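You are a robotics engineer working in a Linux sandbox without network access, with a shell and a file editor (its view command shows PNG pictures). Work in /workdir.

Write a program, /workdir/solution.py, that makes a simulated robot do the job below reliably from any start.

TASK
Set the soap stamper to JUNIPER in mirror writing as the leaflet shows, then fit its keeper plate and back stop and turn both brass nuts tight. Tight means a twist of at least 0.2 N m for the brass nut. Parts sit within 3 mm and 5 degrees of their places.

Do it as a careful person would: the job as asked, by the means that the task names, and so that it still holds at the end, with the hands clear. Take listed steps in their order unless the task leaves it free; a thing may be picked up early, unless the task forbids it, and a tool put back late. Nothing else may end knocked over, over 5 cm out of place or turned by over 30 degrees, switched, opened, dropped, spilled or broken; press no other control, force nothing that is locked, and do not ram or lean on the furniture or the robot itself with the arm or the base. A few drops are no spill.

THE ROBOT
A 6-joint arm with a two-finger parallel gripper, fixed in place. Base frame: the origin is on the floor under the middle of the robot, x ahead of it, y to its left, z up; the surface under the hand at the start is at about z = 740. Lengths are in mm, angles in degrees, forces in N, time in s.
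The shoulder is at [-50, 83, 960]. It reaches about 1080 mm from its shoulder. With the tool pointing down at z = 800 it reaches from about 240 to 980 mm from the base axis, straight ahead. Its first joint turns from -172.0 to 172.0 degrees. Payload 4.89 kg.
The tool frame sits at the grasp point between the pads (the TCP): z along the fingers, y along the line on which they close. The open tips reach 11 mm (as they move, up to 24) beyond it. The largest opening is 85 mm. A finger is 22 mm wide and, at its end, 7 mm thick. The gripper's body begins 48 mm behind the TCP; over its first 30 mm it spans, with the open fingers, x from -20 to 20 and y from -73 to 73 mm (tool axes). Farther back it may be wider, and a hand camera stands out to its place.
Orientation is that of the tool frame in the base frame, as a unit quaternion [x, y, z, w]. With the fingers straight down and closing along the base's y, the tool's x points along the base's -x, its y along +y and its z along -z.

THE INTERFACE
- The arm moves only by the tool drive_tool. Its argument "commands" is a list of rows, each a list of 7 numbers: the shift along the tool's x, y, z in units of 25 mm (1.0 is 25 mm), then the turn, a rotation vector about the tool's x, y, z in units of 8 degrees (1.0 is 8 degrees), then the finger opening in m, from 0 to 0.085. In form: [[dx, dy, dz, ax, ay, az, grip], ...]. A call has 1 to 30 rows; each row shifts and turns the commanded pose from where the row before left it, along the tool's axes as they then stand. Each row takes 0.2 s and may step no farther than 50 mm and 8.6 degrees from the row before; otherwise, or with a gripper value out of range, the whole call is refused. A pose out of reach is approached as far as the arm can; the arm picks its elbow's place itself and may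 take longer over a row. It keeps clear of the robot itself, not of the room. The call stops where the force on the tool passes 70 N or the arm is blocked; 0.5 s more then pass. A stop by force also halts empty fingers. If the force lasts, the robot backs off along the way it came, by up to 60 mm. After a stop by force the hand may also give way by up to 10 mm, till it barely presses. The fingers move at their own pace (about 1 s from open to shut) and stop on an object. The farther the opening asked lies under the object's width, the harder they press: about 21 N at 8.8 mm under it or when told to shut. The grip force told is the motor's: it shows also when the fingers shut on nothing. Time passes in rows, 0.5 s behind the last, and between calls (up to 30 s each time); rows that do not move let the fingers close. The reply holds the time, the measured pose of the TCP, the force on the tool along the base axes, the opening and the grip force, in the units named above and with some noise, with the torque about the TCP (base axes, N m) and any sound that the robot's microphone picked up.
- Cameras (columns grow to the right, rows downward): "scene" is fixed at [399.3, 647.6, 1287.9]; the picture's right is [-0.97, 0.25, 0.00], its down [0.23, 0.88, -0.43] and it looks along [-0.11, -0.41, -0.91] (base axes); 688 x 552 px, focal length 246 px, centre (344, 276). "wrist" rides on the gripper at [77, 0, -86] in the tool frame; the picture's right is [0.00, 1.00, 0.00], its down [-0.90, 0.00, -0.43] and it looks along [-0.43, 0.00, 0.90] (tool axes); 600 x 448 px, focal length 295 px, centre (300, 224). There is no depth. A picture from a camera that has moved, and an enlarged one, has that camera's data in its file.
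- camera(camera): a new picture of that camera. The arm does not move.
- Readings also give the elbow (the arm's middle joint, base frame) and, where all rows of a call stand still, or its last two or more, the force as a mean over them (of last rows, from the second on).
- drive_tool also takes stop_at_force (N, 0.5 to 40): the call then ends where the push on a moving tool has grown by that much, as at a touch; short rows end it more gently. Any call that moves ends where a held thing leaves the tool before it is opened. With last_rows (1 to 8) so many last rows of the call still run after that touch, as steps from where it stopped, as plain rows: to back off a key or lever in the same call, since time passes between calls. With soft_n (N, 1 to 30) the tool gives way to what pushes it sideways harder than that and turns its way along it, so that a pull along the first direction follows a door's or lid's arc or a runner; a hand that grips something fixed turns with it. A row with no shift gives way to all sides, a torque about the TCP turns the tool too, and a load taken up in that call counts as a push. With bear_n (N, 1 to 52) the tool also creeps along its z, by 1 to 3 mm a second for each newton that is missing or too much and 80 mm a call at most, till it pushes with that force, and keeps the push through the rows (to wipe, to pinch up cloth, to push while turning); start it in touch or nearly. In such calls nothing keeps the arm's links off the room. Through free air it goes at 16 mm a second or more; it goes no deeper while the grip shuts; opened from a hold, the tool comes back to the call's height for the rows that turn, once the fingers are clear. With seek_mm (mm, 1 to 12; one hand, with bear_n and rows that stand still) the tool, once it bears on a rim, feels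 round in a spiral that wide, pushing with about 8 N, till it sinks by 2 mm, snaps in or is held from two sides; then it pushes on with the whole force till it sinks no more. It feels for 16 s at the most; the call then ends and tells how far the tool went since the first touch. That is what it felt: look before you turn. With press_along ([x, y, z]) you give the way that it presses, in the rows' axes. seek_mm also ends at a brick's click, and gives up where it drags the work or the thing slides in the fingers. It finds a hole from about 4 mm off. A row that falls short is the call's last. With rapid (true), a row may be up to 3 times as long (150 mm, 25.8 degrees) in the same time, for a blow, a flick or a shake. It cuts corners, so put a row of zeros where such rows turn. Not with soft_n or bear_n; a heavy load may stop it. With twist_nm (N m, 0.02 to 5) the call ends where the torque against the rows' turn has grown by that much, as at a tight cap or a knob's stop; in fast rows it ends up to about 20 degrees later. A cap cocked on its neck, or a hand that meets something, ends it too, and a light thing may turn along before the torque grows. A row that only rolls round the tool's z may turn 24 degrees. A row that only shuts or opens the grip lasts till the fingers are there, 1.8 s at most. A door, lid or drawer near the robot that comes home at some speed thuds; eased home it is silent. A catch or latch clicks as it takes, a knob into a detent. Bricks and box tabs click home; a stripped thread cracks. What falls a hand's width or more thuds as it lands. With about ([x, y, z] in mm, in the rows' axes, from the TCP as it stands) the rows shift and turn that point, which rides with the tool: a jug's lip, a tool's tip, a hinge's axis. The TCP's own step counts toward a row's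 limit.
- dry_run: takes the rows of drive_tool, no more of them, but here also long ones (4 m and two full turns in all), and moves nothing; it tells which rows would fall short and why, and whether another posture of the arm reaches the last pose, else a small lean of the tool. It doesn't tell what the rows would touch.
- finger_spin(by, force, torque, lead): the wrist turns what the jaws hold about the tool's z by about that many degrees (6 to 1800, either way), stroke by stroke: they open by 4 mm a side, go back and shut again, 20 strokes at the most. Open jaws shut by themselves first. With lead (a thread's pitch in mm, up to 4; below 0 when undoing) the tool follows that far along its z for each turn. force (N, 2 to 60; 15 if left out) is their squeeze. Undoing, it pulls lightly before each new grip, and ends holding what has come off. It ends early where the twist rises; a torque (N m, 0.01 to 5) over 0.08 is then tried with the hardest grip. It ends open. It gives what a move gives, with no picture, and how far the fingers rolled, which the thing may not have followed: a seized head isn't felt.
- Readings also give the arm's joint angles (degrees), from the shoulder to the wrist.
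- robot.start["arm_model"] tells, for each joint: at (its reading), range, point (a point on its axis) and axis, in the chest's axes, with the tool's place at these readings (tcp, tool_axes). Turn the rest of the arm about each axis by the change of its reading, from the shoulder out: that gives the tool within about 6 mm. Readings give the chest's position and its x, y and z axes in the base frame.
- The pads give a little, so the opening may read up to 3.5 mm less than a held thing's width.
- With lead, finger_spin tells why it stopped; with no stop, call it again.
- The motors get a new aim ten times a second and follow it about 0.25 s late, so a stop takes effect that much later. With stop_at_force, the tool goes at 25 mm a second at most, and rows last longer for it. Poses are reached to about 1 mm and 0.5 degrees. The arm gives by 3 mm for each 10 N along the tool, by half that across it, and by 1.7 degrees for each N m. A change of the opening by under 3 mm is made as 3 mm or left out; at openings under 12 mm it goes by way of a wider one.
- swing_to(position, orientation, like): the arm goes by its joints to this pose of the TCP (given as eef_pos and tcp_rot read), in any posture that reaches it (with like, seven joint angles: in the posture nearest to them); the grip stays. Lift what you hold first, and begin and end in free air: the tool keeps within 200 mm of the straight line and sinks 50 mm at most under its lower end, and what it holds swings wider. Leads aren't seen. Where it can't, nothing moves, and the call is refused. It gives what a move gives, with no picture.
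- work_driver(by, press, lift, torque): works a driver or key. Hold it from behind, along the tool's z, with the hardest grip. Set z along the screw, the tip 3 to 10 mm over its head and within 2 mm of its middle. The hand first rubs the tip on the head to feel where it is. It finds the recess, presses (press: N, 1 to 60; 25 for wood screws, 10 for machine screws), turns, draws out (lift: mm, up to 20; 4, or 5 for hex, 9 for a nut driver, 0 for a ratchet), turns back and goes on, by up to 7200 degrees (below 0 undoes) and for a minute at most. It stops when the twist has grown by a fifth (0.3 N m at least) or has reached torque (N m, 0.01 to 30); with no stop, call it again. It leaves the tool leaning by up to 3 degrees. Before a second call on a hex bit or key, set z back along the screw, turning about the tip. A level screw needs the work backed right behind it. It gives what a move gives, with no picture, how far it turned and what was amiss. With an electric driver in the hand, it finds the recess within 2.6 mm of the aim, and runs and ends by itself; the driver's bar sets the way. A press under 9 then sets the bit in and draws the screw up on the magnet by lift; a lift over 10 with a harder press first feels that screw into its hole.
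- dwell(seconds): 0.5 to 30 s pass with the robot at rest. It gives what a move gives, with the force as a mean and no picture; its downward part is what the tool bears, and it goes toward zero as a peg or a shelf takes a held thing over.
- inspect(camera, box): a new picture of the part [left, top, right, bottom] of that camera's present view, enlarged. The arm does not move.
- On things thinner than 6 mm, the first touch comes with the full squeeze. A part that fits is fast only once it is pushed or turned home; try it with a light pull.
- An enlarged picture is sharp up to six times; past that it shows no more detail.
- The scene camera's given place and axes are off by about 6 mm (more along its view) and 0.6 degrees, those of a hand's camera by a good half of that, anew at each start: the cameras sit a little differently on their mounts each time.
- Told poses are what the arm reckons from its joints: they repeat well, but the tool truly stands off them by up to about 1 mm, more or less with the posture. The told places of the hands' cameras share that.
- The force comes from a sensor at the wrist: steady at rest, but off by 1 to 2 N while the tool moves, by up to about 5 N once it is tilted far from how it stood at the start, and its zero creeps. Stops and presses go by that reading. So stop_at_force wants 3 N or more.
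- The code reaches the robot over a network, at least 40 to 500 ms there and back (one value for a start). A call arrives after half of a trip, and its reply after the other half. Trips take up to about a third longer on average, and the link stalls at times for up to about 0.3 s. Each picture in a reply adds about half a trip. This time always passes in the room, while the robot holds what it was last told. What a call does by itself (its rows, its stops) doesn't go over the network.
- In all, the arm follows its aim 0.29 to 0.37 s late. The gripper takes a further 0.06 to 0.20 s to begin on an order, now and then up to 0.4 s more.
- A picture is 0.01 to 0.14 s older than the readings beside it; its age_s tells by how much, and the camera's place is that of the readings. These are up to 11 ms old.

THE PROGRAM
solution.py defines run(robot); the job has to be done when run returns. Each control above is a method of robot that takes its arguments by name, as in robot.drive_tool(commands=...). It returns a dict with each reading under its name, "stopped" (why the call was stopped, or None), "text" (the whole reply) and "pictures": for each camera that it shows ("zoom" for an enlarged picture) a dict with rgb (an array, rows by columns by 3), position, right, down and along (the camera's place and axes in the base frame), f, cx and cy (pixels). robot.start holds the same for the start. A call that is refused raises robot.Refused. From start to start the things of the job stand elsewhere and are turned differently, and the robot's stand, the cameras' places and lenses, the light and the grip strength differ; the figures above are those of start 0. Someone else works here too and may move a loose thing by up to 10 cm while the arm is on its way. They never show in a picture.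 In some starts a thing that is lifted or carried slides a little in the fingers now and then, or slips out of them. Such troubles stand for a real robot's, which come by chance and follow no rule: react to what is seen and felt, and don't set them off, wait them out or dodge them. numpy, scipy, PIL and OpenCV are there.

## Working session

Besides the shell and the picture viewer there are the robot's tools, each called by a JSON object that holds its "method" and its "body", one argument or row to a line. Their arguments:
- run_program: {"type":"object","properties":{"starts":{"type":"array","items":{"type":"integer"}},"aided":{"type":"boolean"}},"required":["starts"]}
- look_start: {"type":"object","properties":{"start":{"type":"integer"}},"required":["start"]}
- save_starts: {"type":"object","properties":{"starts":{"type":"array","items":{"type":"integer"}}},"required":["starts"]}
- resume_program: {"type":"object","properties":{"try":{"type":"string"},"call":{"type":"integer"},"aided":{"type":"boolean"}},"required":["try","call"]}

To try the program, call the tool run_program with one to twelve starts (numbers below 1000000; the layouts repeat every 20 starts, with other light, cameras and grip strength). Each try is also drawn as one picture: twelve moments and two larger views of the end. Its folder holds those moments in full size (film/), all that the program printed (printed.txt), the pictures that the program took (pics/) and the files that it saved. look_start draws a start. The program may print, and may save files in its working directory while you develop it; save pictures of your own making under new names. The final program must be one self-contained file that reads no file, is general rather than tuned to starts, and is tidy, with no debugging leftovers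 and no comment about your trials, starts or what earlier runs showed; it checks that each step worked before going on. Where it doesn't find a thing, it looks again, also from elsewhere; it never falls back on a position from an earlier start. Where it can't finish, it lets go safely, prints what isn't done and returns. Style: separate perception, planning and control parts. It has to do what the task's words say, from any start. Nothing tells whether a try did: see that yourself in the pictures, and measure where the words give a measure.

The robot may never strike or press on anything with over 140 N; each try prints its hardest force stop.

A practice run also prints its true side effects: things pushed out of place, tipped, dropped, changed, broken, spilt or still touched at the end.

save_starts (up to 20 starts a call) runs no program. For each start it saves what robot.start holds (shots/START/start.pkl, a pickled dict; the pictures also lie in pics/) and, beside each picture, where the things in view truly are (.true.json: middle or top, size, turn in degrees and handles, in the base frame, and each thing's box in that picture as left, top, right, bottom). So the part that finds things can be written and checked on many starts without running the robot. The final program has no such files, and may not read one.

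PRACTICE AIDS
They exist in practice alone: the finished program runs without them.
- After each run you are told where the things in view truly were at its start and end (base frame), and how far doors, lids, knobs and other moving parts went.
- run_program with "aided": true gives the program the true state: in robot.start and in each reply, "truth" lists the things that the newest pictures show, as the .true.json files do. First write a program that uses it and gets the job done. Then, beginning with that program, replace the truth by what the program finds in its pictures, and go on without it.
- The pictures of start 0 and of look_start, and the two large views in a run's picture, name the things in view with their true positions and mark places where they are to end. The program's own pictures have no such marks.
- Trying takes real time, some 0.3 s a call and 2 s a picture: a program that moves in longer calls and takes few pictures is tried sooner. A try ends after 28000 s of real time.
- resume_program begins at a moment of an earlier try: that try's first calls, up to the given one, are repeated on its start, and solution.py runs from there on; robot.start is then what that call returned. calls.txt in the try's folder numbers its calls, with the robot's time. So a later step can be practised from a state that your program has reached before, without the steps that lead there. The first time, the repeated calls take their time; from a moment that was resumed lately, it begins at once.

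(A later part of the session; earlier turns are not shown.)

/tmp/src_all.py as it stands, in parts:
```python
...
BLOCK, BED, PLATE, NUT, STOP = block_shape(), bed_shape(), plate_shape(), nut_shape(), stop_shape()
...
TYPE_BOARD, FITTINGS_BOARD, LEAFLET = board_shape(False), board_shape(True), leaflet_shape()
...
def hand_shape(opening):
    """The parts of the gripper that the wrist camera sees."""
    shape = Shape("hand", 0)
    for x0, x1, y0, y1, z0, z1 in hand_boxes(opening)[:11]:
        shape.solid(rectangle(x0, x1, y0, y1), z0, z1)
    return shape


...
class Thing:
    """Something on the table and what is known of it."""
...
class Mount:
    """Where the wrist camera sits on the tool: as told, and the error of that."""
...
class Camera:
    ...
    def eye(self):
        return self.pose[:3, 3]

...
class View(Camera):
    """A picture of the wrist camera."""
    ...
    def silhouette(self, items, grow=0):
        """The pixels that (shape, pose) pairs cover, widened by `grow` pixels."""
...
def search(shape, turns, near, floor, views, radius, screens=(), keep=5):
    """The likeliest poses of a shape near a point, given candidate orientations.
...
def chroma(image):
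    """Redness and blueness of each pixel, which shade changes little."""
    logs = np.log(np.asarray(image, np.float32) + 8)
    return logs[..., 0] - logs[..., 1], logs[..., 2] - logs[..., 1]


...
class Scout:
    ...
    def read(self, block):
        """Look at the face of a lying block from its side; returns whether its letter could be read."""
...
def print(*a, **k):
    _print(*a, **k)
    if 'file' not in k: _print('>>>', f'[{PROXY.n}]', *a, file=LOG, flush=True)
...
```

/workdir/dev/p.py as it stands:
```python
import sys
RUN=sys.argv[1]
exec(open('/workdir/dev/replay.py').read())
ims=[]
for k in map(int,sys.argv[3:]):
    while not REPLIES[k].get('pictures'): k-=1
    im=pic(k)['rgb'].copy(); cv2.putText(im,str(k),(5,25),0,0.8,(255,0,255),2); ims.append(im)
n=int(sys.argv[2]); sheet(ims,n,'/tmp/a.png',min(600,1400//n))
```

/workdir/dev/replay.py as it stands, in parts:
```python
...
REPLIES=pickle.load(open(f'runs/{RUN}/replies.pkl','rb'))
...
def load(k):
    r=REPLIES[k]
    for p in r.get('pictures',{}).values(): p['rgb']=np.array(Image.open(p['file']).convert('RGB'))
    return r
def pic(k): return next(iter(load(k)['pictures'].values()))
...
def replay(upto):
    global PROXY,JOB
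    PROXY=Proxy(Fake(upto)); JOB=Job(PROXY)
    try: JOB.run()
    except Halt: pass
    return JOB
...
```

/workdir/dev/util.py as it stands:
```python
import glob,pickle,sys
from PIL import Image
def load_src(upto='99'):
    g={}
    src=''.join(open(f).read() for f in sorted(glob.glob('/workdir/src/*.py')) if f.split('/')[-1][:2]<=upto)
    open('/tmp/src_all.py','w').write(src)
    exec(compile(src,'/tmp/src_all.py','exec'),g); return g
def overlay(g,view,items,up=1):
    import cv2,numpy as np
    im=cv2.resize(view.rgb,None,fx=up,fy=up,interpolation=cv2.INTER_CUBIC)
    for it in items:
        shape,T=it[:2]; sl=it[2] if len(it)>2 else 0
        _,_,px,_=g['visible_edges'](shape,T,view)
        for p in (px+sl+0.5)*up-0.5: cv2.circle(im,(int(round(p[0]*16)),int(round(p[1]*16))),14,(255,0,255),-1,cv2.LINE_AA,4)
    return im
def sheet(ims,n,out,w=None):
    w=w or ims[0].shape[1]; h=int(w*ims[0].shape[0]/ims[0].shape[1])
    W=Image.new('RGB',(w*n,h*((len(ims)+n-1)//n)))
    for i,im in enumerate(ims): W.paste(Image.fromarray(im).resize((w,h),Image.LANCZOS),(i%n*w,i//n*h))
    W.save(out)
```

View /tmp/a.png

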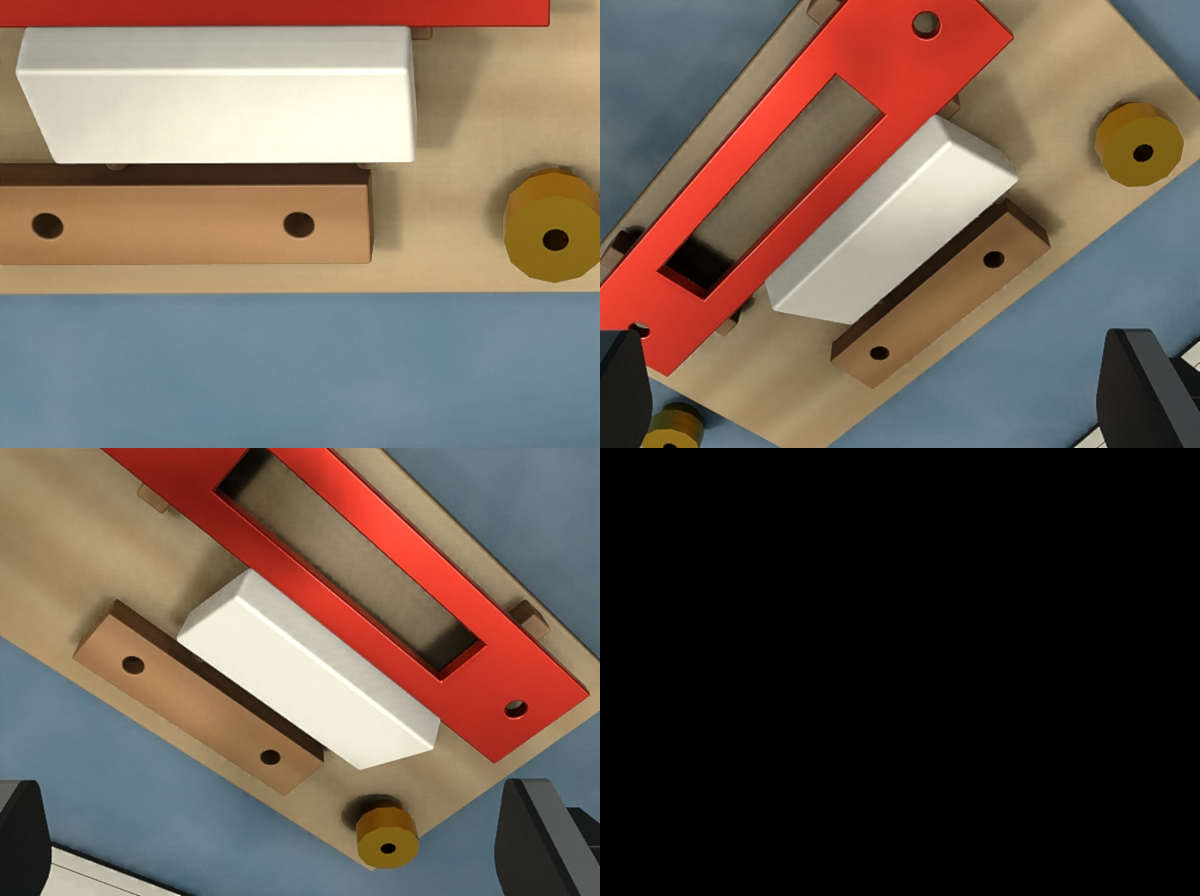

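```bash
cd /workdir && grep "track block . .*\] r\[\|>>>\|row doubt" runs/020_start92/log.txt | sed 's/tilt.*dyaw//' | cut -c1-150; echo; n=$(grep -n "fingers met" runs/020_start65/log.txt | head -1 | cut -d: -f1); sed -n "$((n-8)),$((n+50))p" runs/020_start65/log.txt | grep -v "stop= " | cut -c1-160
```

```text
[145]   track block J [644.8 269.6 767.4]  -0.4 [42.65  0.43 14.05] r[ 0.  -0.  -0.7]
[191]   track block U [631.3 272.7 767.3]  0.2 [28.81  0.37 14.07] r[ 0.   0.  -0.1]
[217]   track block N [616.9 276.5 767.3]  179.8 [13.92  0.38 14.04] r[0.  0.  0.5]
[256]   track block I [604.  279.5 767.3]  -180.0 [ 0.52  0.33 14.06] r[ 0.   0.  -0.3]
[282]   track block P [590.5 282.5 767.3]  -0.1 [-13.58  -0.01  14.02] r[ 0.   0.  -0.4]
[306]   track block E [575.3 286.7 767.4]  0.3 [-29.05   0.32  14.05] r[ 0.  0. -0.]
>>> [306] Mishap: the row leaves no room for the last block
[331]   track block E [577.  286.4 767.5]  0.9 [-27.47   0.48  14.07] r[ 0.1 -0.   0.6]
[355]   track block R [562.  289.8 767.4]  0.0 [-42.88   0.39  14.02] r[ 0.  -0.  -0.2]
[358]   row doubtful [] [ 42.89  28.84  14.93   0.86 -13.03 -27.11 -42.7 ]
>>> [518] The stamper is set and its nuts are tight.

[81]    type board [648.8 439.9 743.9] tilt 0 s0.92 ~type boar d=[-1.15 -0.1  -0.12] tilt 0 dyaw 179.9 sure
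[81]    fittings board [ 637.9 -113.   749.9] tilt 0 s0.70 ~fittings  d=[-1.06 -0.05 -0.08] tilt 0 dyaw -0.1 sure
[81] dismissed 20
[81] TAKE block J [658.3 372.7 761.5] tilt 0 s0.80 ~letter j  d=[-0.68 -0.28 -1.47] tilt 0 dyaw -0.7 lean 0 w18.0 o34.0 cpu 46
[83]   track block J [658.2 373.3 761.7] tilt 0 s0.90 ~letter j  d=[-0.77  0.33 -1.34] tilt 0 dyaw -0.1 
[86]     drive_tool {'stop_at_force': 7} stop=row 5: the force on the tool chang F=[-0.4, 0.1, 2.2] Tz=0.02 p=[659.3, 378.1, 798.7] gap=34.8
[87]   lose block J [658.2 373.3 761.7] tilt 0 s0.90 ~letter j  d=[29.23 -7.67 -1.34] tilt 0 dyaw 0.9
>>> [87] Mishap: the fingers met something at the block J
[90]   read block [559.2 366.4 746.5] tilt 90 s0.90 ~letter r  d=[-0.81  0.39 -0.47] tilt 90 dyaw -136.5
[90] TAKE block [559.2 366.4 746.5] tilt 90 s0.90 ~letter r  d=[-0.81  0.39 -0.47] tilt 90 dyaw -136.5 lean 24 w24.0 o40.0 cpu 46
[92]   track block [559.4 366.2 746.7] tilt 90 s0.80 ~letter r  d=[-0.59  0.21 -0.28] tilt 90 dyaw -119.2 
[97] SET [438. 360. 740.] lean 66
[102]     drive_tool {'stop_at_force': 3} stop=row 9: the force on the tool chang F=[-2.0, 4.5, 1.2] Tz=0.63 p=[454.7, 375.6, 762.1] gap=24.0
[104]   lose block [437.8 359.5 754.1] tilt 0 s0.80 ~letter r  d=[-0.17 -0.5   0.12] tilt 0 dyaw -0.3
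[105]   glance block R [437.2 359.9 753.1] tilt 0 s0.81 ~letter r  d=[-0.8  -0.14 -0.87] tilt 0 dyaw -0.5 sure
[109]   read block [ 591.8 -137.   763.8] tilt 108 s0.62 ~keeper pl d=[ -8.19 -31.99  -0.17] tilt 0 dyaw -89.9
>>> [109] Mishap: the block cannot be reached
[114] examine [ 592. -137.  764.] -> block [ 589.4 -136.3  770. ] tilt 130 s0.66 ~keeper pl d=[-10.62 -31.26   5.98] tilt 0 dyaw 90.0
[114]   read block [ 589.4 -136.3  770. ] tilt 130 s0.66 ~keeper pl d=[-10.62 -31.26   5.98] tilt 0 dyaw 90.0
[114] TAKE block [ 589.4 -136.3  770. ] tilt 130 s0.66 ~keeper pl d=[-10.62 -31.26   5.98] tilt 0 dyaw 90.0 lean 25 w14.0 o30.0 cpu 69
[116]   lose block [ 589.4 -136.3  770. ] tilt 130 s0.49 ~keeper pl d=[-10.62 -31.26   5.98] tilt 0 dyaw 90.0
>>> [116] Mishap: the block is not where it was
[117] look_over [ 589. -136.  740.] (180, 1)
[124] look_over [ 589. -136.  740.] (110, 1)
[132] look_over [ 589. -136.  740.] (250, 2)
[139]   glance block [605.8 -83.2 755.3] tilt 90 s0.53 ~keeper pl d=[ 5.75 21.84 -8.68] tilt 0 dyaw 86.0 
[144] examine [606. -83. 755.] -> block [602.3 -69.7 770. ] tilt 130 s0.60 ~keeper pl d=[ 2.3  35.26  5.97] tilt 0 dyaw -90.0
[144]   read block [602.3 -69.7 770. ] tilt 130 s0.60 ~keeper pl d=[ 2.3  35.26  5.97] tilt 0 dyaw -90.0
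[144] TAKE block [602.3 -69.7 770. ] tilt 130 s0.60 ~keeper pl d=[ 2.3  35.26  5.97] tilt 0 dyaw -90.0 lean 26 w14.0 o30.0 cpu 80
[146]   lose block [602.3 -69.7 770. ] tilt 130 s0.60 ~keeper pl d=[ 2.3  35.26  5.97] tilt 0 dyaw -90.0
>>> [146] Mishap: the block is not where it was
[147] look_over [602. -70. 740.] (180, 1)
[150]   glance block [ 808.4 -105.2  751.3] tilt 90 s0.53 ~back stop d=[129.36  14.81 -24.68] tilt 0 dyaw -173.8 
[163] examine [ 808. -105.  751.] -> None
[163] look_over [602. -70. 740.] (110, 1)
[166]   glance block [531.9 141.9 765.3] tilt 90 s0.55 ~stamp bed d=[-41.05 -11.08   3.31] tilt 0 dyaw 88.0 
[184] examine [532. 142. 765.] -> None
[184] look_over [602. -70. 740.] (250, 2)
[190]   glance block [605.4 -79.2 762. ] tilt 0 s0.52 ~keeper pl d=[ 5.44 25.76 -1.99] tilt 0 dyaw -175.7 
[194] examine [605. -79. 762.] -> None
[198] examine [560. 144. 766.] -> None
[202] examine [ 673. -180.  761.] -> None
[206] examine [ 580. -204.  761.] -> None
[206] look_over [ 628. -193.  750.] (180, 1)
[213] look_over [628. -33. 750.] (180, 1)
[225] look_over [639. 360. 744.] (180, 1)
[228]   glance block J [628.4 381.2 761.5] tilt 0 s0.82 ~letter j  d=[-0.56  0.16 -1.47] tilt 0 dyaw -0.4 sure
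[228] TAKE block J [628.4 381.2 761.5] tilt 0 s0.82 ~letter j  d=[-0.56  0.16 -1.47] tilt 0 dyaw -0.4 lean 0 w18.0 o34.0 cpu 113
[230]   track block J [628.6 381.8 761.7] tilt 0 s0.90 ~letter j  d=[-0.36  0.8  -1.33] tilt 0 dyaw 0.1 
[235]   load [-0.08 -0.04 -0.02] [-0.   0.4  0. ] s0.89  d=[-1.06  0.08 -1.41] tilt 0 dyaw 0.2
[240]   load [ 0.03  0.03 -0.15] [ 0.  -0.   0.1] s0.86  d=[-0.21  0.53 -1.04] tilt 1 dyaw 0.0
[241]   bed True [572.26 152.79 739.41] -142.80 s0.88
[243]     at [41.21 -0.07 35.4 ] r[ 0.  -0.1 -0.3]
```

```bash
cd /workdir && cat src/30_scene.py
```

```text
# =============================================================================
# Perception: finding and recognising things
# =============================================================================

def spun(bases, step, span=360):
    """Each base orientation at every heading."""
    return np.array([(turn(Z, a) @ base)[:3, :3] for base in bases for a in np.arange(0, span, step)])


def all_turns(count, spins):
    """Orientations whose z axes cover the sphere evenly, each with several spins about that axis."""
    k = np.arange(count) + 0.5
    height, around = 1 - 2 * k / count, k * math.pi * (3 - math.sqrt(5))
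    axes = np.c_[np.sqrt(1 - height ** 2)[:, None] * np.c_[np.cos(around), np.sin(around)], height]
    return np.array([(swing(Z, axis) @ turn(Z, a))[:3, :3] for axis in axes for a in np.arange(spins) * 180 / spins])


# The ways in which each kind of thing rests on a level surface.
RESTS = {
    BLOCK: [np.eye(4), turn(Y, 90), turn(X, 90), turn(X, 106)],
    NUT: [np.eye(4), turn(X, 90), turn(X, 180)],
    STOP: [np.eye(4), turn(X, 90), turn(Y, 90), turn(X, 180)],
    PLATE: [np.eye(4)],
}
RESTING_TURNS = {
    BLOCK: np.vstack([spun(RESTS[BLOCK][:1], 9, 180), spun(RESTS[BLOCK][1:], 9)]),
    NUT: np.vstack([spun(RESTS[NUT][::2], 360), spun(RESTS[NUT][1:2], 10)]),
    STOP: np.vstack([spun(RESTS[STOP][::3], 6, 180), spun(RESTS[STOP][1:3], 6)]),
    PLATE: spun(RESTS[PLATE], 4, 180),
}
ANY_TURNS = {BLOCK: all_turns(150, 12), NUT: all_turns(250, 1), STOP: all_turns(220, 15), PLATE: all_turns(220, 18)}
BODY_MIDDLES = {BLOCK: Z * NECK_TOP / 2, NUT: Z * (COLLAR_TOP + NUT_TOP) / 2, STOP: Z * (PEG_LENGTH + STOP_TOP) / 2}
CONFIRMED = 0.6         # the least score of a fit that is believed


def chroma(image):
    """Redness and blueness of each pixel, which shade changes little."""
    logs = np.log(np.asarray(image, np.float32) + 8)
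    return logs[..., 0] - logs[..., 1], logs[..., 2] - logs[..., 1]


class TableMap:
    """The table from above, pieced together from overview pictures, with colours relative to the mat's."""

    CELL = 4.0
    ORIGIN = np.array([150.0, -600.0])
    SIZE = (240, 400)

    def __init__(self, views, height):
        self.points = self.ORIGIN + self.CELL * np.stack(np.indices(self.SIZE), -1)
        self.red, self.blue, self.light, nearness = np.zeros((4, *self.SIZE), np.float32)
        places = np.dstack([self.points, np.full(self.SIZE, height)])
        for view in views:
            pixels = view.project(places)
            column, row = np.clip(np.round(pixels), 0, np.array(view.size) - 1).astype(int).transpose(2, 0, 1)
            seen = view.inside(pixels, 2) & ~view.silhouette(view.screens, 18)[row, column]
            colours = view.sample(pixels)
            red, blue = chroma(colours)
            mat = seen & (blue - red > np.percentile((blue - red)[seen], 70))
            near = seen / np.linalg.norm(places - view.eye, axis=-1)
            better = near > nearness
            nearness[better] = near[better]
            self.red[better] = (red - np.median(red[mat]))[better]
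            self.blue[better] = (blue - np.median(blue[mat]))[better]
            self.light[better] = (colours.mean(-1) / np.median(colours[mat]))[better]
        self.seen = nearness > 0
        self.green = self.seen & (self.red + self.blue < -0.13) & (self.red < 0.16)
        self.wood = self.seen & (self.red > 0.23) & (self.blue < -0.2)
        self.mat = self.seen & (self.blue - self.red > -0.2) & ~self.green
        labels, _ = ndimage.label(ndimage.binary_opening(self.mat, iterations=2))
        largest = np.argwhere(labels == 1 + np.bincount(labels.ravel(), minlength=2)[1:].argmax())
        self.outline = cv2.convexHull((self.ORIGIN + self.CELL * largest).astype(np.float32))
        hull = np.zeros(self.SIZE, np.uint8)
        cv2.fillConvexPoly(hull, cv2.convexHull(largest[:, ::-1].astype(np.int32)), 1)
        self.inland = ndimage.distance_transform_edt(hull) * self.CELL      # distance from the mat's border

    def at(self, field, places):
        cells = np.round((np.asarray(places)[..., :2] - self.ORIGIN) / self.CELL).astype(int)
        return field[np.clip(cells[..., 0], 0, self.SIZE[0] - 1), np.clip(cells[..., 1], 0, self.SIZE[1] - 1)]

    def peaks(self, mask, size, count):
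        """The places on the mat round which a mask is densest."""
        density = ndimage.gaussian_filter((mask & (self.inland > 10)).astype(float), size / self.CELL)
        for _ in range(count):
            cell = np.unravel_index(density.argmax(), self.SIZE)
            if density[cell] < 0.02:
                return
            density[np.linalg.norm(self.points - self.points[cell], axis=-1) < 2.2 * size] = 0
            yield self.points[cell]

    def leaflet_feet(self):
        """Likely middles and headings of the leaflet's lower edge: paper behind a line, mat before it."""
        paper = self.seen & ~self.mat & ~self.wood & (self.light > 0.6)
        offsets = self.CELL * (np.stack(np.indices((115, 115)), -1) - 57)
        found = []
        for angle in range(-45, 46, 3):
            behind, along = np.moveaxis(offsets @ turn(Z, angle)[:2, :2], -1, 0)
            band = (np.abs(along) < LEAFLET_WIDTH / 2) & (np.abs(behind) < 20)
            merit = np.minimum(*(cv2.filter2D(mask.astype(np.float32), -1, (band & side).astype(np.float32))
                                 for mask, side in ((paper, behind > 0), (self.mat, behind < 0))))
            cell = np.unravel_index(merit.argmax(), self.SIZE)
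            found.append((merit[cell], self.points[cell], angle))
        return [(place, angle) for _, place, angle in sorted(found, key=lambda item: -item[0])[:4]]


class World:
    """What is known to stand on the table."""

    def __init__(self, table):
        self.table = self.told_table = table
        self.things = []
        self.map = None

    def all(self, kind):
        return [thing for thing in self.things if thing.kind is kind]

    def one(self, kind):
        return next(iter(self.all(kind)), None)

    @property
    def bed(self):
        return self.one(BED)

    def on_bed(self, thing):
        """A thing's pose in the bed's frame."""
        return inverse(self.bed.pose) @ thing.pose

    def seated(self, seat):
        return next((thing for thing in self.things if thing.seat is seat), None)

    def add(self, thing):
        self.things.append(thing)
        return thing

    def forget(self, thing):
        if thing in self.things:
            self.things.remove(thing)

    def items(self, but=(), near=None, within=200):
        """(shape, pose) pairs of the things, optionally only of those near a point."""
        return [(thing.kind, thing.pose) for thing in self.things if thing not in but and
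                (near is None or np.linalg.norm(thing.middle - near) < within + thing.kind.radius)]

    def floor(self, place, but=()):
        """The height of the surface on which a small thing would rest at a place."""
        heights = self.table + np.arange(0, 36, 0.5)
        column = np.c_[np.tile(place[:2], (len(heights), 1)), heights]
        filled = np.zeros(len(heights), bool)
        for thing in self.things:
            if thing.kind in (BED, TYPE_BOARD, FITTINGS_BOARD, PLATE) and thing not in but:
                filled |= thing.kind.distance(apply(inverse(thing.pose), column)) < 0.3
        return heights[filled].max() if filled.any() else self.table


def best_views(views, point, radius, count):
    """The views that show most of a point's surroundings, clear of the hand; of those the nearest."""
    ring = np.c_[circle(point[0], point[1], radius, 12), np.full(12, point[2])]

    def merit(view):
        shown = view.inside(view.project(ring), 4)
        for shape, T in view.screens:
            shown &= ~shape.hides(apply(inverse(T), view.eye), apply(inverse(T), ring))
        return shown.mean() - np.linalg.norm(view.eye - point) / 500
    return sorted(views, key=merit, reverse=True)[:count]


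def find_level(shape, places, floor, views):
    """The best fit of a large, level thing near any of some places."""
    fits = []
    for place in places:
        near = np.r_[place[:2], floor + shape.middle[2]]
        shown = best_views(views, near, shape.radius, 2)
        for view in shown:
            starts = search(shape, spun([np.eye(4)], 4), near, floor, [view], 60, keep=3)
            fits += [fit(shape, T, shown, (7, 4, 2, 1), RESTING, slide=2.5) for T in starts]
    return max(fits, key=lambda found: found.evidence, default=None)


def find_leaflet(table_map, height, views):
    fits = []
    for place, angle in table_map.leaflet_feet():
        T = shift(*place, height + 1) @ turn(Z, angle - 90) @ turn(X, LEAFLET_SLOPE)
        shown = sorted(views, key=lambda view: abs(view.eye[1] - place[1]))[:2]
        fits += [fit(LEAFLET, T @ shift(x=slip), shown, (14, 8, 4), (30, 30, 1, 1, 1, 10), slide=3) for slip in (-20, 0, 20)]
    return max(fits, key=lambda found: found.evidence)


def find_fixtures(world, views):
    """Enter the leaflet, the bed, the keeper plate and the two boards in the world, as far as they show."""
    table_map = world.map = TableMap(views, world.table + 5)
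    leaflet = find_leaflet(table_map, world.table, views)
    beyond = np.zeros(table_map.SIZE, bool)
    if leaflet.score > 0.25:
        world.add(Thing(LEAFLET, leaflet.pose))
        local = (table_map.points - leaflet.pose[:2, 3]) @ unit(leaflet.pose[:2, :2].T).T
        beyond = (local[..., 1] > 0) & (np.abs(local[..., 0]) < LEAFLET_WIDTH / 2 + local[..., 1])
    other = table_map.seen & ~table_map.mat & ~table_map.wood
    places = [*table_map.peaks(table_map.green & ~beyond, 45, 2), *table_map.peaks(other & ~beyond, 45, 2)]
    bed = find_level(BED, places, world.table, views)
    if bed and bed.score > 0.5:
        world.add(Thing(BED, bed.pose))
    reds = list(table_map.peaks((table_map.red > 0.45) & (table_map.blue > -0.7) & ~beyond, 30, 2))
    plates = [find_level(PLATE, reds, world.table + height, views) for height in (RACK_TOP, 0)]
    plate = max(filter(None, plates), key=lambda found: found.evidence, default=None)
    if plate and plate.score > 0.4:
        world.add(Thing(PLATE, plate.pose))
    boards = []
    grid = np.array(list(itertools.product(range(-110, 111, 10), range(-60, 61, 10), [0])))
    for place in table_map.peaks(table_map.wood & ~beyond, 60, 4):
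        board = find_level(TYPE_BOARD, [place], world.table, views)
        if (board.score > 0.4 and table_map.at(table_map.mat, apply(board.pose, grid)).mean() < 0.3 and
                all(np.linalg.norm(board.middle - known.middle) > 130 for known in boards + world.all(BED))):
            boards.append(board)

    def rack_merit(T):
        """How likely a board is to be the one with the racks, lying this way round."""
        shown, rails = best_views(views, T[:3, 3], 120, 1), apply(T, (0, -40, RACK_TOP))
        plain, racked = (Fit(shape, T, shown, world.items()).evidence for shape in (TYPE_BOARD, FITTINGS_BOARD))
        return racked - plain + sum(100 for thing in world.all(PLATE) if np.linalg.norm(thing.middle - rails) < 30)
    ways = [(board, board.pose @ turn(Z, a)) for board in boards for a in (0, 180)]
    chosen, T = max(ways, key=lambda way: rack_merit(way[1]), default=(None, None))
    for board in boards:
        world.add(Thing(FITTINGS_BOARD, T) if board is chosen else Thing(TYPE_BOARD, board.pose))


def unexplained_spots(world, view):
    """Pixels of a view round which there are edges that no known thing accounts for, the clearest first."""
    rows, columns = np.indices(view.rgb.shape[:2])
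    ground = view.on_plane(np.dstack([columns, rows]), world.table + 10)
    scale = view.scale_at(ground[len(ground) // 3, ground.shape[1] // 2])
    known = np.zeros(rows.shape, np.uint8)
    small = []
    for thing in world.things:
        if thing.kind in (BLOCK, NUT, STOP, LEAFLET):
            small.append((thing.kind, thing.pose))
        else:
            for pixel in visible_edges(thing.kind, thing.pose, view)[2]:
                cv2.circle(known, tuple(np.round(pixel).astype(int).tolist()), int(2.5 + 2.5 * scale), 1, -1)
    known = (known > 0) | view.silhouette(small, 2 + 4 * scale) | view.silhouette(view.screens, 8)
    edges = (gradients(view.smooth)[0] > 0.06) & ~known & (world.map.at(world.map.inland, ground) > 8)
    density = cv2.GaussianBlur(edges.astype(np.float32), (0, 0), 8 * scale) * scale
    summits = (density == cv2.dilate(density, np.ones((int(12 * scale) | 1,) * 2, np.uint8))) & (density > 0.07)
    spots = np.argwhere(summits)
    return [spot[::-1].astype(float) for spot in spots[np.argsort(-density[summits])]]


def colour_suits(shape, T, view):
    """Whether the colours inside a shape's outline could be those of such a thing."""
    inside = view.silhouette([(shape, T)], -1) & ~view.silhouette(view.screens, 2)
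    around = view.silhouette([(shape, T)], 8 * view.scale_at(T[:3, 3])) & ~inside
    if inside.sum() < 20:
        return True
    red, blue = chroma(view.smooth[inside])
    light = view.smooth[inside].mean(1)
    contrast = light / np.median(view.smooth[around].mean(1))
    if shape is BLOCK:      # grey and dark; the more the light tints it, the darker it must be
        return np.percentile(contrast, 30) + max(0, abs(np.median(red - blue)) - 0.3) < 1.15
    if shape is NUT:
        return np.percentile(-blue, 85) > 0.6 or np.median(light) > 225
    if shape is STOP:
        return np.percentile(contrast, 70) - 2 * max(0, np.percentile(np.hypot(red, blue), 60) - 0.25) > 0.85
    return np.median(red) > 0.25


def stands_free(shape, T, views, others):
    """Whether a shape at a pose is neither inside nor mostly behind other (shape, pose) pairs, nor made of their edges."""
    points = apply(T, shape.points[~shape.outline_only])        # without thin pegs, which may be in their holes
    if any(np.mean(other.distance(apply(inverse(place), points)) < -2) > 0.04 for other, place in others):
        return False
    hits = shown = whole = 0
    for view in views:
        _, _, pixels, normals = visible_edges(shape, T, view, others)
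        scale, own = view.scale_at(T[:3, 3]), np.ones(len(pixels), bool)
        for other, place in others:
            _, _, known, across = visible_edges(other, place, view)
            apart = pixels[:, None] - known
            own &= ~((np.linalg.norm(apart, axis=2) < other.spacing * scale) & (np.abs(normals @ across.T) > 0.97) &
                     (np.abs((apart * across).sum(2)) < 0.8 * scale)).any(1)
        if own.sum() > 5:
            hits += edge_hits(view, pixels[own], normals[own], T[:3, 3]).sum()
        shown, whole = shown + len(pixels), whole + len(visible_edges(shape, T, view)[0])
    return hits > 0.27 * whole and (len(views) == 1 or hits > 0.42 * shown)


def rested(world, found, views, screens=(), but=()):
    """The fit made exact on the assumption that the thing rests level, if it is near that and fits as well."""
    kind, T = (BLOCK if found.shape in LETTERED.values() else found.shape), found.pose
    up = T[2, :3]
    ups = [(rest @ turn(Z, a))[2, :3] for rest in RESTS[kind] for a in (0, 180)]
    if kind is NUT:
        ups = [Z, -Z, unit(up * (1, 1, 0))]
    nearest = max(ups, key=lambda other: other @ up)
    level = swing(T[:3, :3] @ nearest, Z, found.middle) @ T
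    floor = world.floor(found.middle, but)
    if kind is STOP and nearest[2] > 0.9 and abs(kind.lowest(level) + PEG_LENGTH - world.table - RACK_TOP) < 1.2:
        floor = world.table + RACK_TOP - PEG_LENGTH
    if angle_between(nearest, up) > 7 or abs(floor - kind.lowest(level)) > 3:
        return found
    exact = fit(found.shape, lifted(level, floor - kind.lowest(level)), views, (1.5, 0.7), RESTING, screens=screens)
    return exact if exact.score > found.score - 0.04 else found


def locate(world, kind, near, views, radius=14, but=(), anyhow=False):
    """The best fit of a small thing near a point. With `anyhow` it need not rest level; that takes two views."""
    screens = [item for item in world.items(but, near, 60) if item[0] is not LEAFLET]
    standing = [(shape, T) for shape, T in screens if shape in (BLOCK, NUT, STOP)]
    turns = np.vstack([RESTING_TURNS[kind], ANY_TURNS[kind]]) if anyhow else RESTING_TURNS[kind]
    size = kind.radius / 20
    fits = []
    for T in search(kind, turns, near, world.floor(near, but), views, radius, standing, keep=8 if anyhow else 5):
        middle = apply(T, kind.middle)
        if len(views) > 1:
            found = fit(kind, T, views, (2.5 * size, 1.5 * size, 0.7), screens=screens)
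            fits.append(rested(world, found, views, screens, but))
            continue
        floors = {world.floor(middle + 5 * way, but) for way in (X, -X, Y, -Y)}
        if kind is STOP and T[2, 2] > 0.9:      # its pegs may hang in the holder
            floors |= {floor - PEG_LENGTH for floor in floors if floor > world.table + BOARD_TOP + PEG_LENGTH}
        for floor in floors:
            moved = views[0].on_plane(views[0].project(middle), middle[2] + floor - kind.lowest(T))
            fits.append(fit(kind, pose(moved - middle) @ T, views, (2.5 * size, 1.5 * size, 0.7), RESTING, screens=screens))
    if len(views) > 1 and fits and kind in BODY_MIDDLES:      # the same place taken up the other way round
        T = max(fits, key=lambda found: found.evidence).pose
        found = fit(kind, T @ turn(X, 180, BODY_MIDDLES[kind]), views, (2.5 * size, 1.5 * size, 0.7), screens=screens)
        fits.append(rested(world, found, views, screens, but))

    def merit(found):
        lettered = kind is BLOCK and found.score > 0.5 and any(read_letter(found.pose, view) for view in views)
        return found.evidence * found.score ** 2 * (1.5 if lettered else 1.15 if found.pose[2, 2] > 0.99 else 1)
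    return next((found for found in sorted(fits, key=merit, reverse=True) if kind.lowest(found.pose) > world.table - 4 and
                 colour_suits(kind, found.pose, views[0]) and stands_free(kind, found.pose, views, screens)), None)


GLYPHS = {letter: glyph(letter, 4)[2:-2, 2:-2].astype(np.float32) for letter in STROKES}


def read_letter(T, view):
    """The letter on a block's face and the block's pose with that letter upright; None where it isn't clear."""
    if angle_between(T[:3, 2], view.eye - T[:3, 3]) > 65:
        return None
    y, x = (np.indices((84, 68)) + 0.5) / 4
    face = view.sample(view.project(apply(T, np.dstack([x - 8.5, y - 10.5, np.full(x.shape, BLOCK_TOP)]))))
    face = np.ascontiguousarray(face.min(2))
    core = face[12:-12, 12:-12]
    face = np.clip(face, np.percentile(core, 35), np.percentile(core, 90))
    matches = [(cv2.matchTemplate(face[::way, ::way].copy(), shape, cv2.TM_CCOEFF_NORMED).max(), letter, way)
               for letter, shape in GLYPHS.items() for way in ((1,) if letter in SAME_UPSIDE_DOWN else (1, -1))]
    (best, letter, way), (second, _, _) = sorted(matches, reverse=True)[:2]
    if best < 0.6 or best - second < 0.04:
        return None
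    return letter, T @ turn(Z, 0 if way > 0 else 180)


def recognise(world, near, views, kinds, anyhow=False):
    """The thing of one of some kinds that the views show near a point, with its letter if that shows; or None."""
    fits = [locate(world, kind, near, views, min(0.75 * kind.radius, 45), anyhow=anyhow) for kind in kinds]
    fits = [found for found in fits if found and found.score > 0.5]
    if not fits:
        return None
    best = max(fits, key=lambda found: found.evidence * found.score ** 2)
    thing = Thing(best.shape, best.pose)
    thing.score = best.score
    if thing.kind is PLATE and thing.tilt > 90:
        thing.pose = thing.pose @ turn(X, 180, PLATE.middle)
    if thing.kind is BLOCK:
        reading = next(filter(None, (read_letter(best.pose, view) for view in views)), None)
        if reading and (thing.tilt < 45 or all(other.letter != reading[0] for other in world.things)):
            thing.letter, thing.pose = reading
    return thing


def red_patch(world, view):
    """Where the largest red patch of a view lies, the leaflet aside; None if there is none."""
    red, blue = chroma(view.smooth)
    hidden = view.silhouette([*view.screens, *((thing.kind, thing.pose) for thing in world.all(LEAFLET))], 6)
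    labels, _ = ndimage.label(widened((red > 0.7) & (blue > -0.7) & ~hidden, 2))
    sizes = np.bincount(labels.ravel(), minlength=2)[1:]
    if sizes.max() < 500:
        return None
    return view.on_plane(np.argwhere(labels == 1 + sizes.argmax()).mean(0)[::-1], world.table + 15)
```

```bash
cd /workdir && sed -n '/^def fit/,/^def [a-z_]*(/p' src/20_vision.py | head -120; grep -n "^def \|^class \|^[A-Z_]* = " src/20_vision.py; cat dev/reg.py; python3 dev/p.py 020_start65 2 112 114 142 144
```

```text
def fit(shape, T, views, reach=(3.0, 1.5, 0.7), spread=FREE, frame=np.eye(3), screens=(), slide=0.5, mount=None):
    """Align a shape's edges with those in the views, starting from pose T.

    `reach` lists the search distances of successive passes. `spread` says how
    far the pose may stray from T along and about the axes of `frame`. Each view
    may slide by about `slide`, which absorbs the arm's own error. With `mount`,
    the camera's mounting error is solved for as well.
    """
    start, middle = T, shape.middle
    size = 12 + 2 * len(views)
    slides = np.zeros((len(views), 2))
    scales = [view.scale_at(apply(T, middle)) for view in views]
    stiffness = np.r_[np.array(spread[:3], float), np.radians(spread[3:]),
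                      np.array([4, 4, 4, 0.01, 0.01, 0.01]) * (1 if mount else 1e-6),
                      np.repeat(scales, 2) * (slide if len(views) > 1 else 1e-6)] ** -2.0
    for distance in np.repeat(reach, 2):
        centre = apply(T, middle)
        rows, errors, weights, widths = [], [], [], []
        for k, view in enumerate(views):
            _, points, pixels, normals = visible_edges(shape, T, view, screens)
            if len(points) < 6:
                continue
            window = max(2.0, distance * scales[k])
            offset, strength = find_edges(view, pixels + slides[k], normals, window)
            local = apply(inverse(view.pose), points)
            pull = np.c_[normals, -(normals * local[:, :2]).sum(1) / local[:, 2]] * view.f / local[:, 2:]
            world = pull @ view.pose[:3, :3].T
            J = np.zeros((len(points), size))
            J[:, :3], J[:, 3:6] = world @ frame, np.cross(points - centre, world) @ frame
            J[:, 6:9], J[:, 9:12] = -pull, -np.cross(local, pull)
            J[:, 12 + 2 * k:14 + 2 * k] = normals
            rows.append(J)
            errors.append(offset)
            weights.append(strength * min(1.0, 150 / len(points)))
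            widths.append(np.full(len(points), 0.35 * window))
        if not rows:
            break
        J, errors, weights, widths = (np.concatenate(part) for part in (rows, errors, weights, widths))
        error = mount.error if mount else np.eye(4)
        strayed = np.r_[(centre - apply(start, middle)) @ frame, rotvec_of(T[:3, :3] @ start[:3, :3].T) @ frame,
                        error[:3, 3], rotvec_of(error), slides.ravel()]
        step = np.zeros(size)
        for loosen in (2.0, 1.4, 1.0, 1.0):
            w = weights / (1 + ((errors - J @ step) / (loosen * widths)) ** 2) ** 2 / (2 * widths) ** 2
            step = np.linalg.solve(J.T @ (w[:, None] * J) + np.diag(stiffness), J.T @ (w * errors) - stiffness * strayed)
        R = rotation(frame @ step[3:6])
        T = pose(centre + frame @ step[:3] - R @ centre, R) @ T
        slides += step[12:].reshape(-1, 2)
        if mount:
            mount.error = mount.error @ pose(step[6:9], rotation(step[9:12]))
    return Fit(shape, T, views, screens, slides)


def match_turns(shape, turns, middles, view, radius, screens=()):
5:def camera_pose(picture):
11:def widened(mask, pixels):
17:def gradients(image):
24:class Mount:
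36:class Camera:
68:class View(Camera):
93:def facing_edges(shape, eye):
100:def visible_edges(shape, T, view, screens=()):
113:def find_edges(view, pixels, normals, reach):
132:def edge_hits(view, pixels, normals, near):
139:class Fit:
163:FREE = (30, 30, 30, 30, 30, 30)
164:RESTING = (30, 30, 0.3, 0.2, 0.2, 30)
167:def fit(shape, T, views, reach=(3.0, 1.5, 0.7), spread=FREE, frame=np.eye(3), screens=(), slide=0.5, mount=None):
220:def match_turns(shape, turns, middles, view, radius, screens=()):
264:def triangulate(views, pixels):
272:def search(shape, turns, near, floor, views, radius, screens=(), keep=5):
294:def difference(shape, A, B):
"""reg.py RUN.. : re-run recorded recognise() cases with the present source; prints those that changed (ALL=1: all)."""
import sys,os,time
runs=sys.argv[1:]
def case(c):
    K={k.name:k for k in (BLOCK,NUT,STOP,PLATE,BED,TYPE_BOARD,FITTINGS_BOARD,LEAFLET)}
    w=World(c['table']); w.things=[Thing(K[n],T,l) for n,T,l in c['things']]
    m=Mount(c['told']); m.error=c['error']
    return w,c['near'],[View(pic(k),m,[(hand_shape(g),np.eye(4))]) for k,g in zip(c['calls'],c['gaps'])],[K[n] for n in c['kinds']],c['anyhow'],K
for RUN in runs:
    exec(open('/workdir/dev/replay.py').read())
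    n=0
    for c in pickle.load(open(f'runs/{RUN}/cases.pkl','rb')):
        if os.environ.get('CALL') and int(os.environ['CALL']) not in c['calls']: continue
        *args,K=case(c); t=_recognise(*args); TRUTH=dict(enumerate(c['truth'])); n+=1
        o=c['result']
        if o: x=Thing(K[o[0]],o[1],o[2]); x.score=o[3]; o=x
        if os.environ.get('ALL') or bool(o)!=bool(t) or (o and (o.kind is not t.kind or o.letter!=t.letter or difference(o.kind,o.pose,t.pose)>2)):
            _print(RUN[4:],c['calls'],'OLD',(describe(o) or '-')[:62],'\n      NEW',describe(t))
        if os.environ.get('CALL'): sheet([ov(v,[(t.shape,t.pose)] if t else []) for v in args[2]],2,'/tmp/a.png',600)
    _print(RUN,n,'cases')
```

View /tmp/a.png

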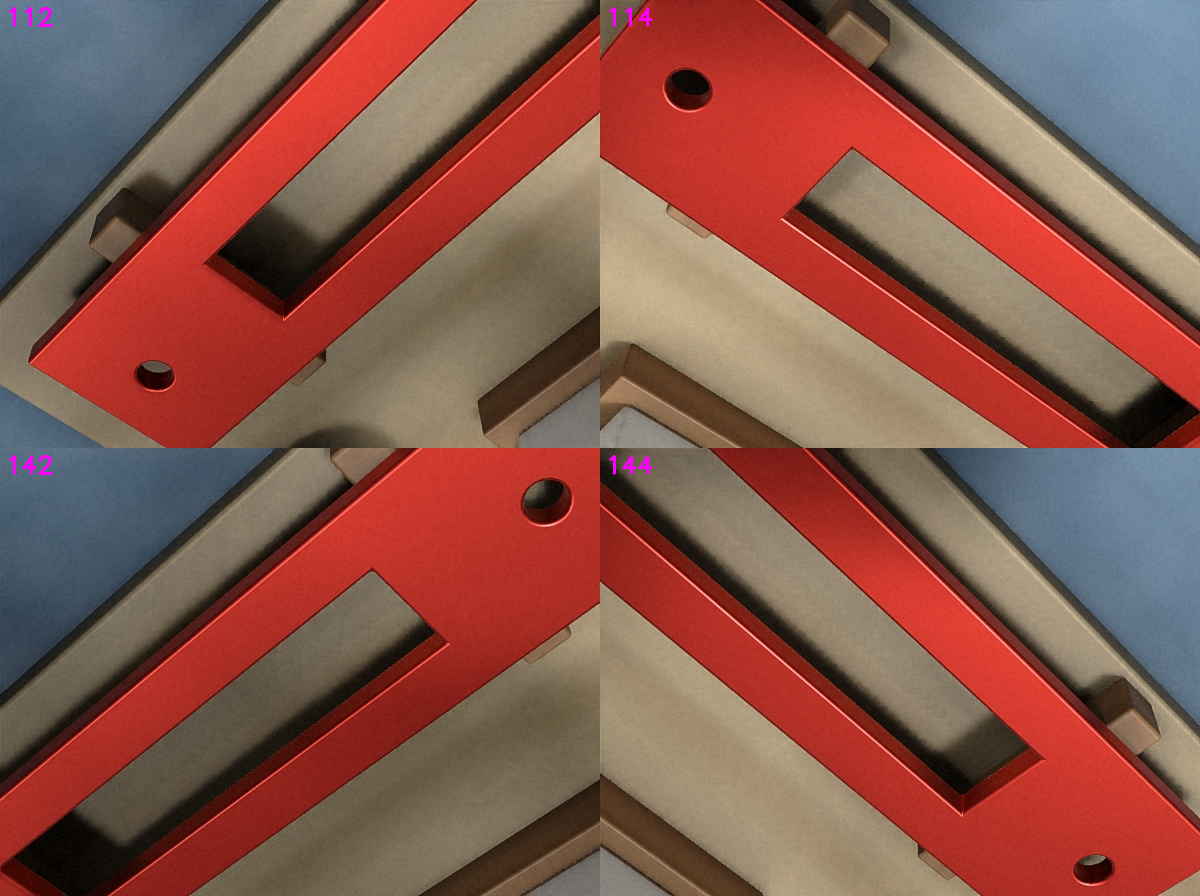

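```bash
cd /workdir && cat > dev/stat.py <<'E'
import sys,os,glob,pickle
runs=[p.split('/')[-2] for a in sys.argv[1:] for p in sorted(glob.glob(f'/workdir/runs/{a}*/cases.pkl'))]
rows=[]
for RUN in runs:
    exec(open('/workdir/dev/replay.py').read())
    K={k.name:k for k in (BLOCK,NUT,STOP,PLATE,BED,TYPE_BOARD,FITTINGS_BOARD,LEAFLET)}
    for c in pickle.load(open(f'runs/{RUN}/cases.pkl','rb')):
        o=c['result']
        if not o or not c['truth']: continue
        t=Thing(K[o[0]],o[1],o[2]); key={'block':'block','nut':'nut','back stop':'back stop','keeper plate':'keeper'}[o[0]]
        d=min([np.linalg.norm(np.subtract(x['centre'],t.middle)) for x in c['truth'] if key in x['name']]+[999])
        m=Mount(c['told']); m.error=c['error']
        fr=[]
        if t.kind is BLOCK:
          for k,g in zip(c['calls'],c['gaps']):
            v=View(pic(k),m,[(hand_shape(g),np.eye(4))]); ins=v.silhouette([(t.kind,t.pose)],-1)&~v.silhouette(v.screens,2)
            red,blue=chroma(v.smooth[ins]); fr.append(np.mean(red>0.6) if ins.sum() else 0)
            for p in REPLIES[k]['pictures'].values(): p.pop('rgb',None)
        rows.append((RUN,c['calls'],o[0],c['anyhow'],round(o[3],2),round(t.tilt),round(d,1),np.round(fr,2),o[2]))
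pickle.dump(rows,open('/tmp/stat.pkl','wb'))
for kind in ('block','nut','back stop','keeper plate'):
  for ah in (False,True):
    T=[r for r in rows if r[2]==kind and r[3]==ah and r[6]<6]; F=[r for r in rows if r[2]==kind and r[3]==ah and r[6]>=6]
    if T: _print(kind,'two' if ah else 'one','true',len(T),np.percentile([r[4] for r in T],[0,2,10,50]),'red max',max([max(r[7],default=0) for r in T]),'false',len(F),np.percentile([r[4] for r in F],[50,90,100]) if F else '')
    if ah:
        for r in [r for r in T if r[4]<0.72]+[r for r in F if r[4]>=0.6]: _print('   ',*r)
E
python3 dev/stat.py 016 019 020 2>&1 | cut -c1-170
```

```text
block one true 575 [0.56 0.75 0.81 0.86] red max 0.0 false 15 [0.52 0.58 0.6 ]
block two true 105 [0.72 0.74 0.77 0.85] red max 0.0 false 5 [0.6  0.64 0.66]
    020_start65 [47, 49] block True 0.62 108 482.5 [0.05 0.04] None
    020_start65 [112, 114] block True 0.66 130 482.3 [0.04 0.  ] None
    020_start65 [142, 144] block True 0.6 130 414.5 [0.   0.13] None
nut one true 91 [0.81 0.81 0.83 0.88] red max 0 false 2 [0.64 0.68 0.69]
nut two true 8 [0.9  0.9  0.9  0.91] red max 0 false 0 
back stop one true 36 [0.69 0.7  0.71 0.84] red max 0 false 28 [0.64 0.74 0.88]
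back stop two true 40 [0.71 0.72 0.74 0.82] red max 0 false 0 
    019_start70 [49, 51] back stop True 0.71 64 1.7 [] None
keeper plate two true 30 [0.83 0.84 0.84 0.86] red max 0 false 0 
```

```bash
cd /workdir && sed -n '/\[282\] TAKE/,/\[306\] Mishap/p' runs/020_start92/log.txt | tail -14 | cut -c1-170; grep -h -B4 "track block . .*\] r\[" runs/020_start*/log.txt runs/019_start*/log.txt | python3 -c "
import sys,re,numpy as np
L=sys.stdin.read().split('--\n'); d=[]
for b in L:
    a=re.findall(r'at \[ *(-?[\d.]+)',b); t=re.search(r'track block (.).*\[ *(-?[\d.]+) +-?[\d.]+ +[\d.]+ *\] r',b)
    if a and t and t[1]!='R': d.append((50.1-7-14*'JUNIPER'.index(t[1])-float(t[2]),float(a[-1])-float(t[2]),'chang' in b))
d=np.array(d); print(len(d)); print('short of seat',np.percentile(d[:,0],[0,10,50,90,97,100]).round(2)); print('stopped by force',d[:,2].mean())
"
```

```text
[297]     at [-30.68   0.15  35.79] r[-0.   0.2 -0.1]
[298]     drive_tool {'stop_at_force': 7} stop= F=[0.3, 0.7, -1.3] Tz=0.01 p=[570.1, 287.7, 812.9] gap=18.0
[298]     at [-29.49  -0.08  32.79] r[-0.   0.2 -0.1]
[299]     drive_tool {'stop_at_force': 7} stop= F=[-0.3, 1.0, -1.1] Tz=0.03 p=[569.3, 288.2, 809.3] gap=18.0
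[299]     at [-30.39   0.22  29.19] r[-0.   0.2 -0.1]
[300]     drive_tool {'stop_at_force': 7} stop=row 5: the force on the tool chang F=[0.1, 0.2, -1.0] Tz=-0.01 p=[569.5, 287.6, 805.3] gap=18.0
[300]     at [-30.05  -0.32  25.19] r[-0.   0.2 -0.1]
[301]     drive_tool {'stop_at_force': 7} stop= F=[-1.1, -3.7, 0.6] Tz=0.03 p=[570.0, 287.4, 796.4] gap=18.0
[301]     at [-29.51  -0.48  16.29] r[-0.1  0.2 -0.1]
[302]     drive_tool {'stop_at_force': 5} stop= F=[-3.0, -2.1, 0.2] Tz=0.03 p=[572.2, 287.2, 795.5] gap=18.0
[302]     at [-27.48  -0.17  15.37] r[-0.2  0.4 -0.1]
[305]   bed True [603.45 279.56 739.87] -13.69 s0.91
[306]   track block E [575.3 286.7 767.4] tilt 0 s0.89 ~letter e  d=[ 0.3   0.74 -0.59] tilt 0 dyaw 0.3 [-29.05   0.32  14.05] r[ 0.  0. -0.]
>>> [306] Mishap: the row leaves no room for the last block
110
short of seat [0.03 0.43 0.8  1.39 1.54 2.15]
stopped by force 0.42727272727272725
```

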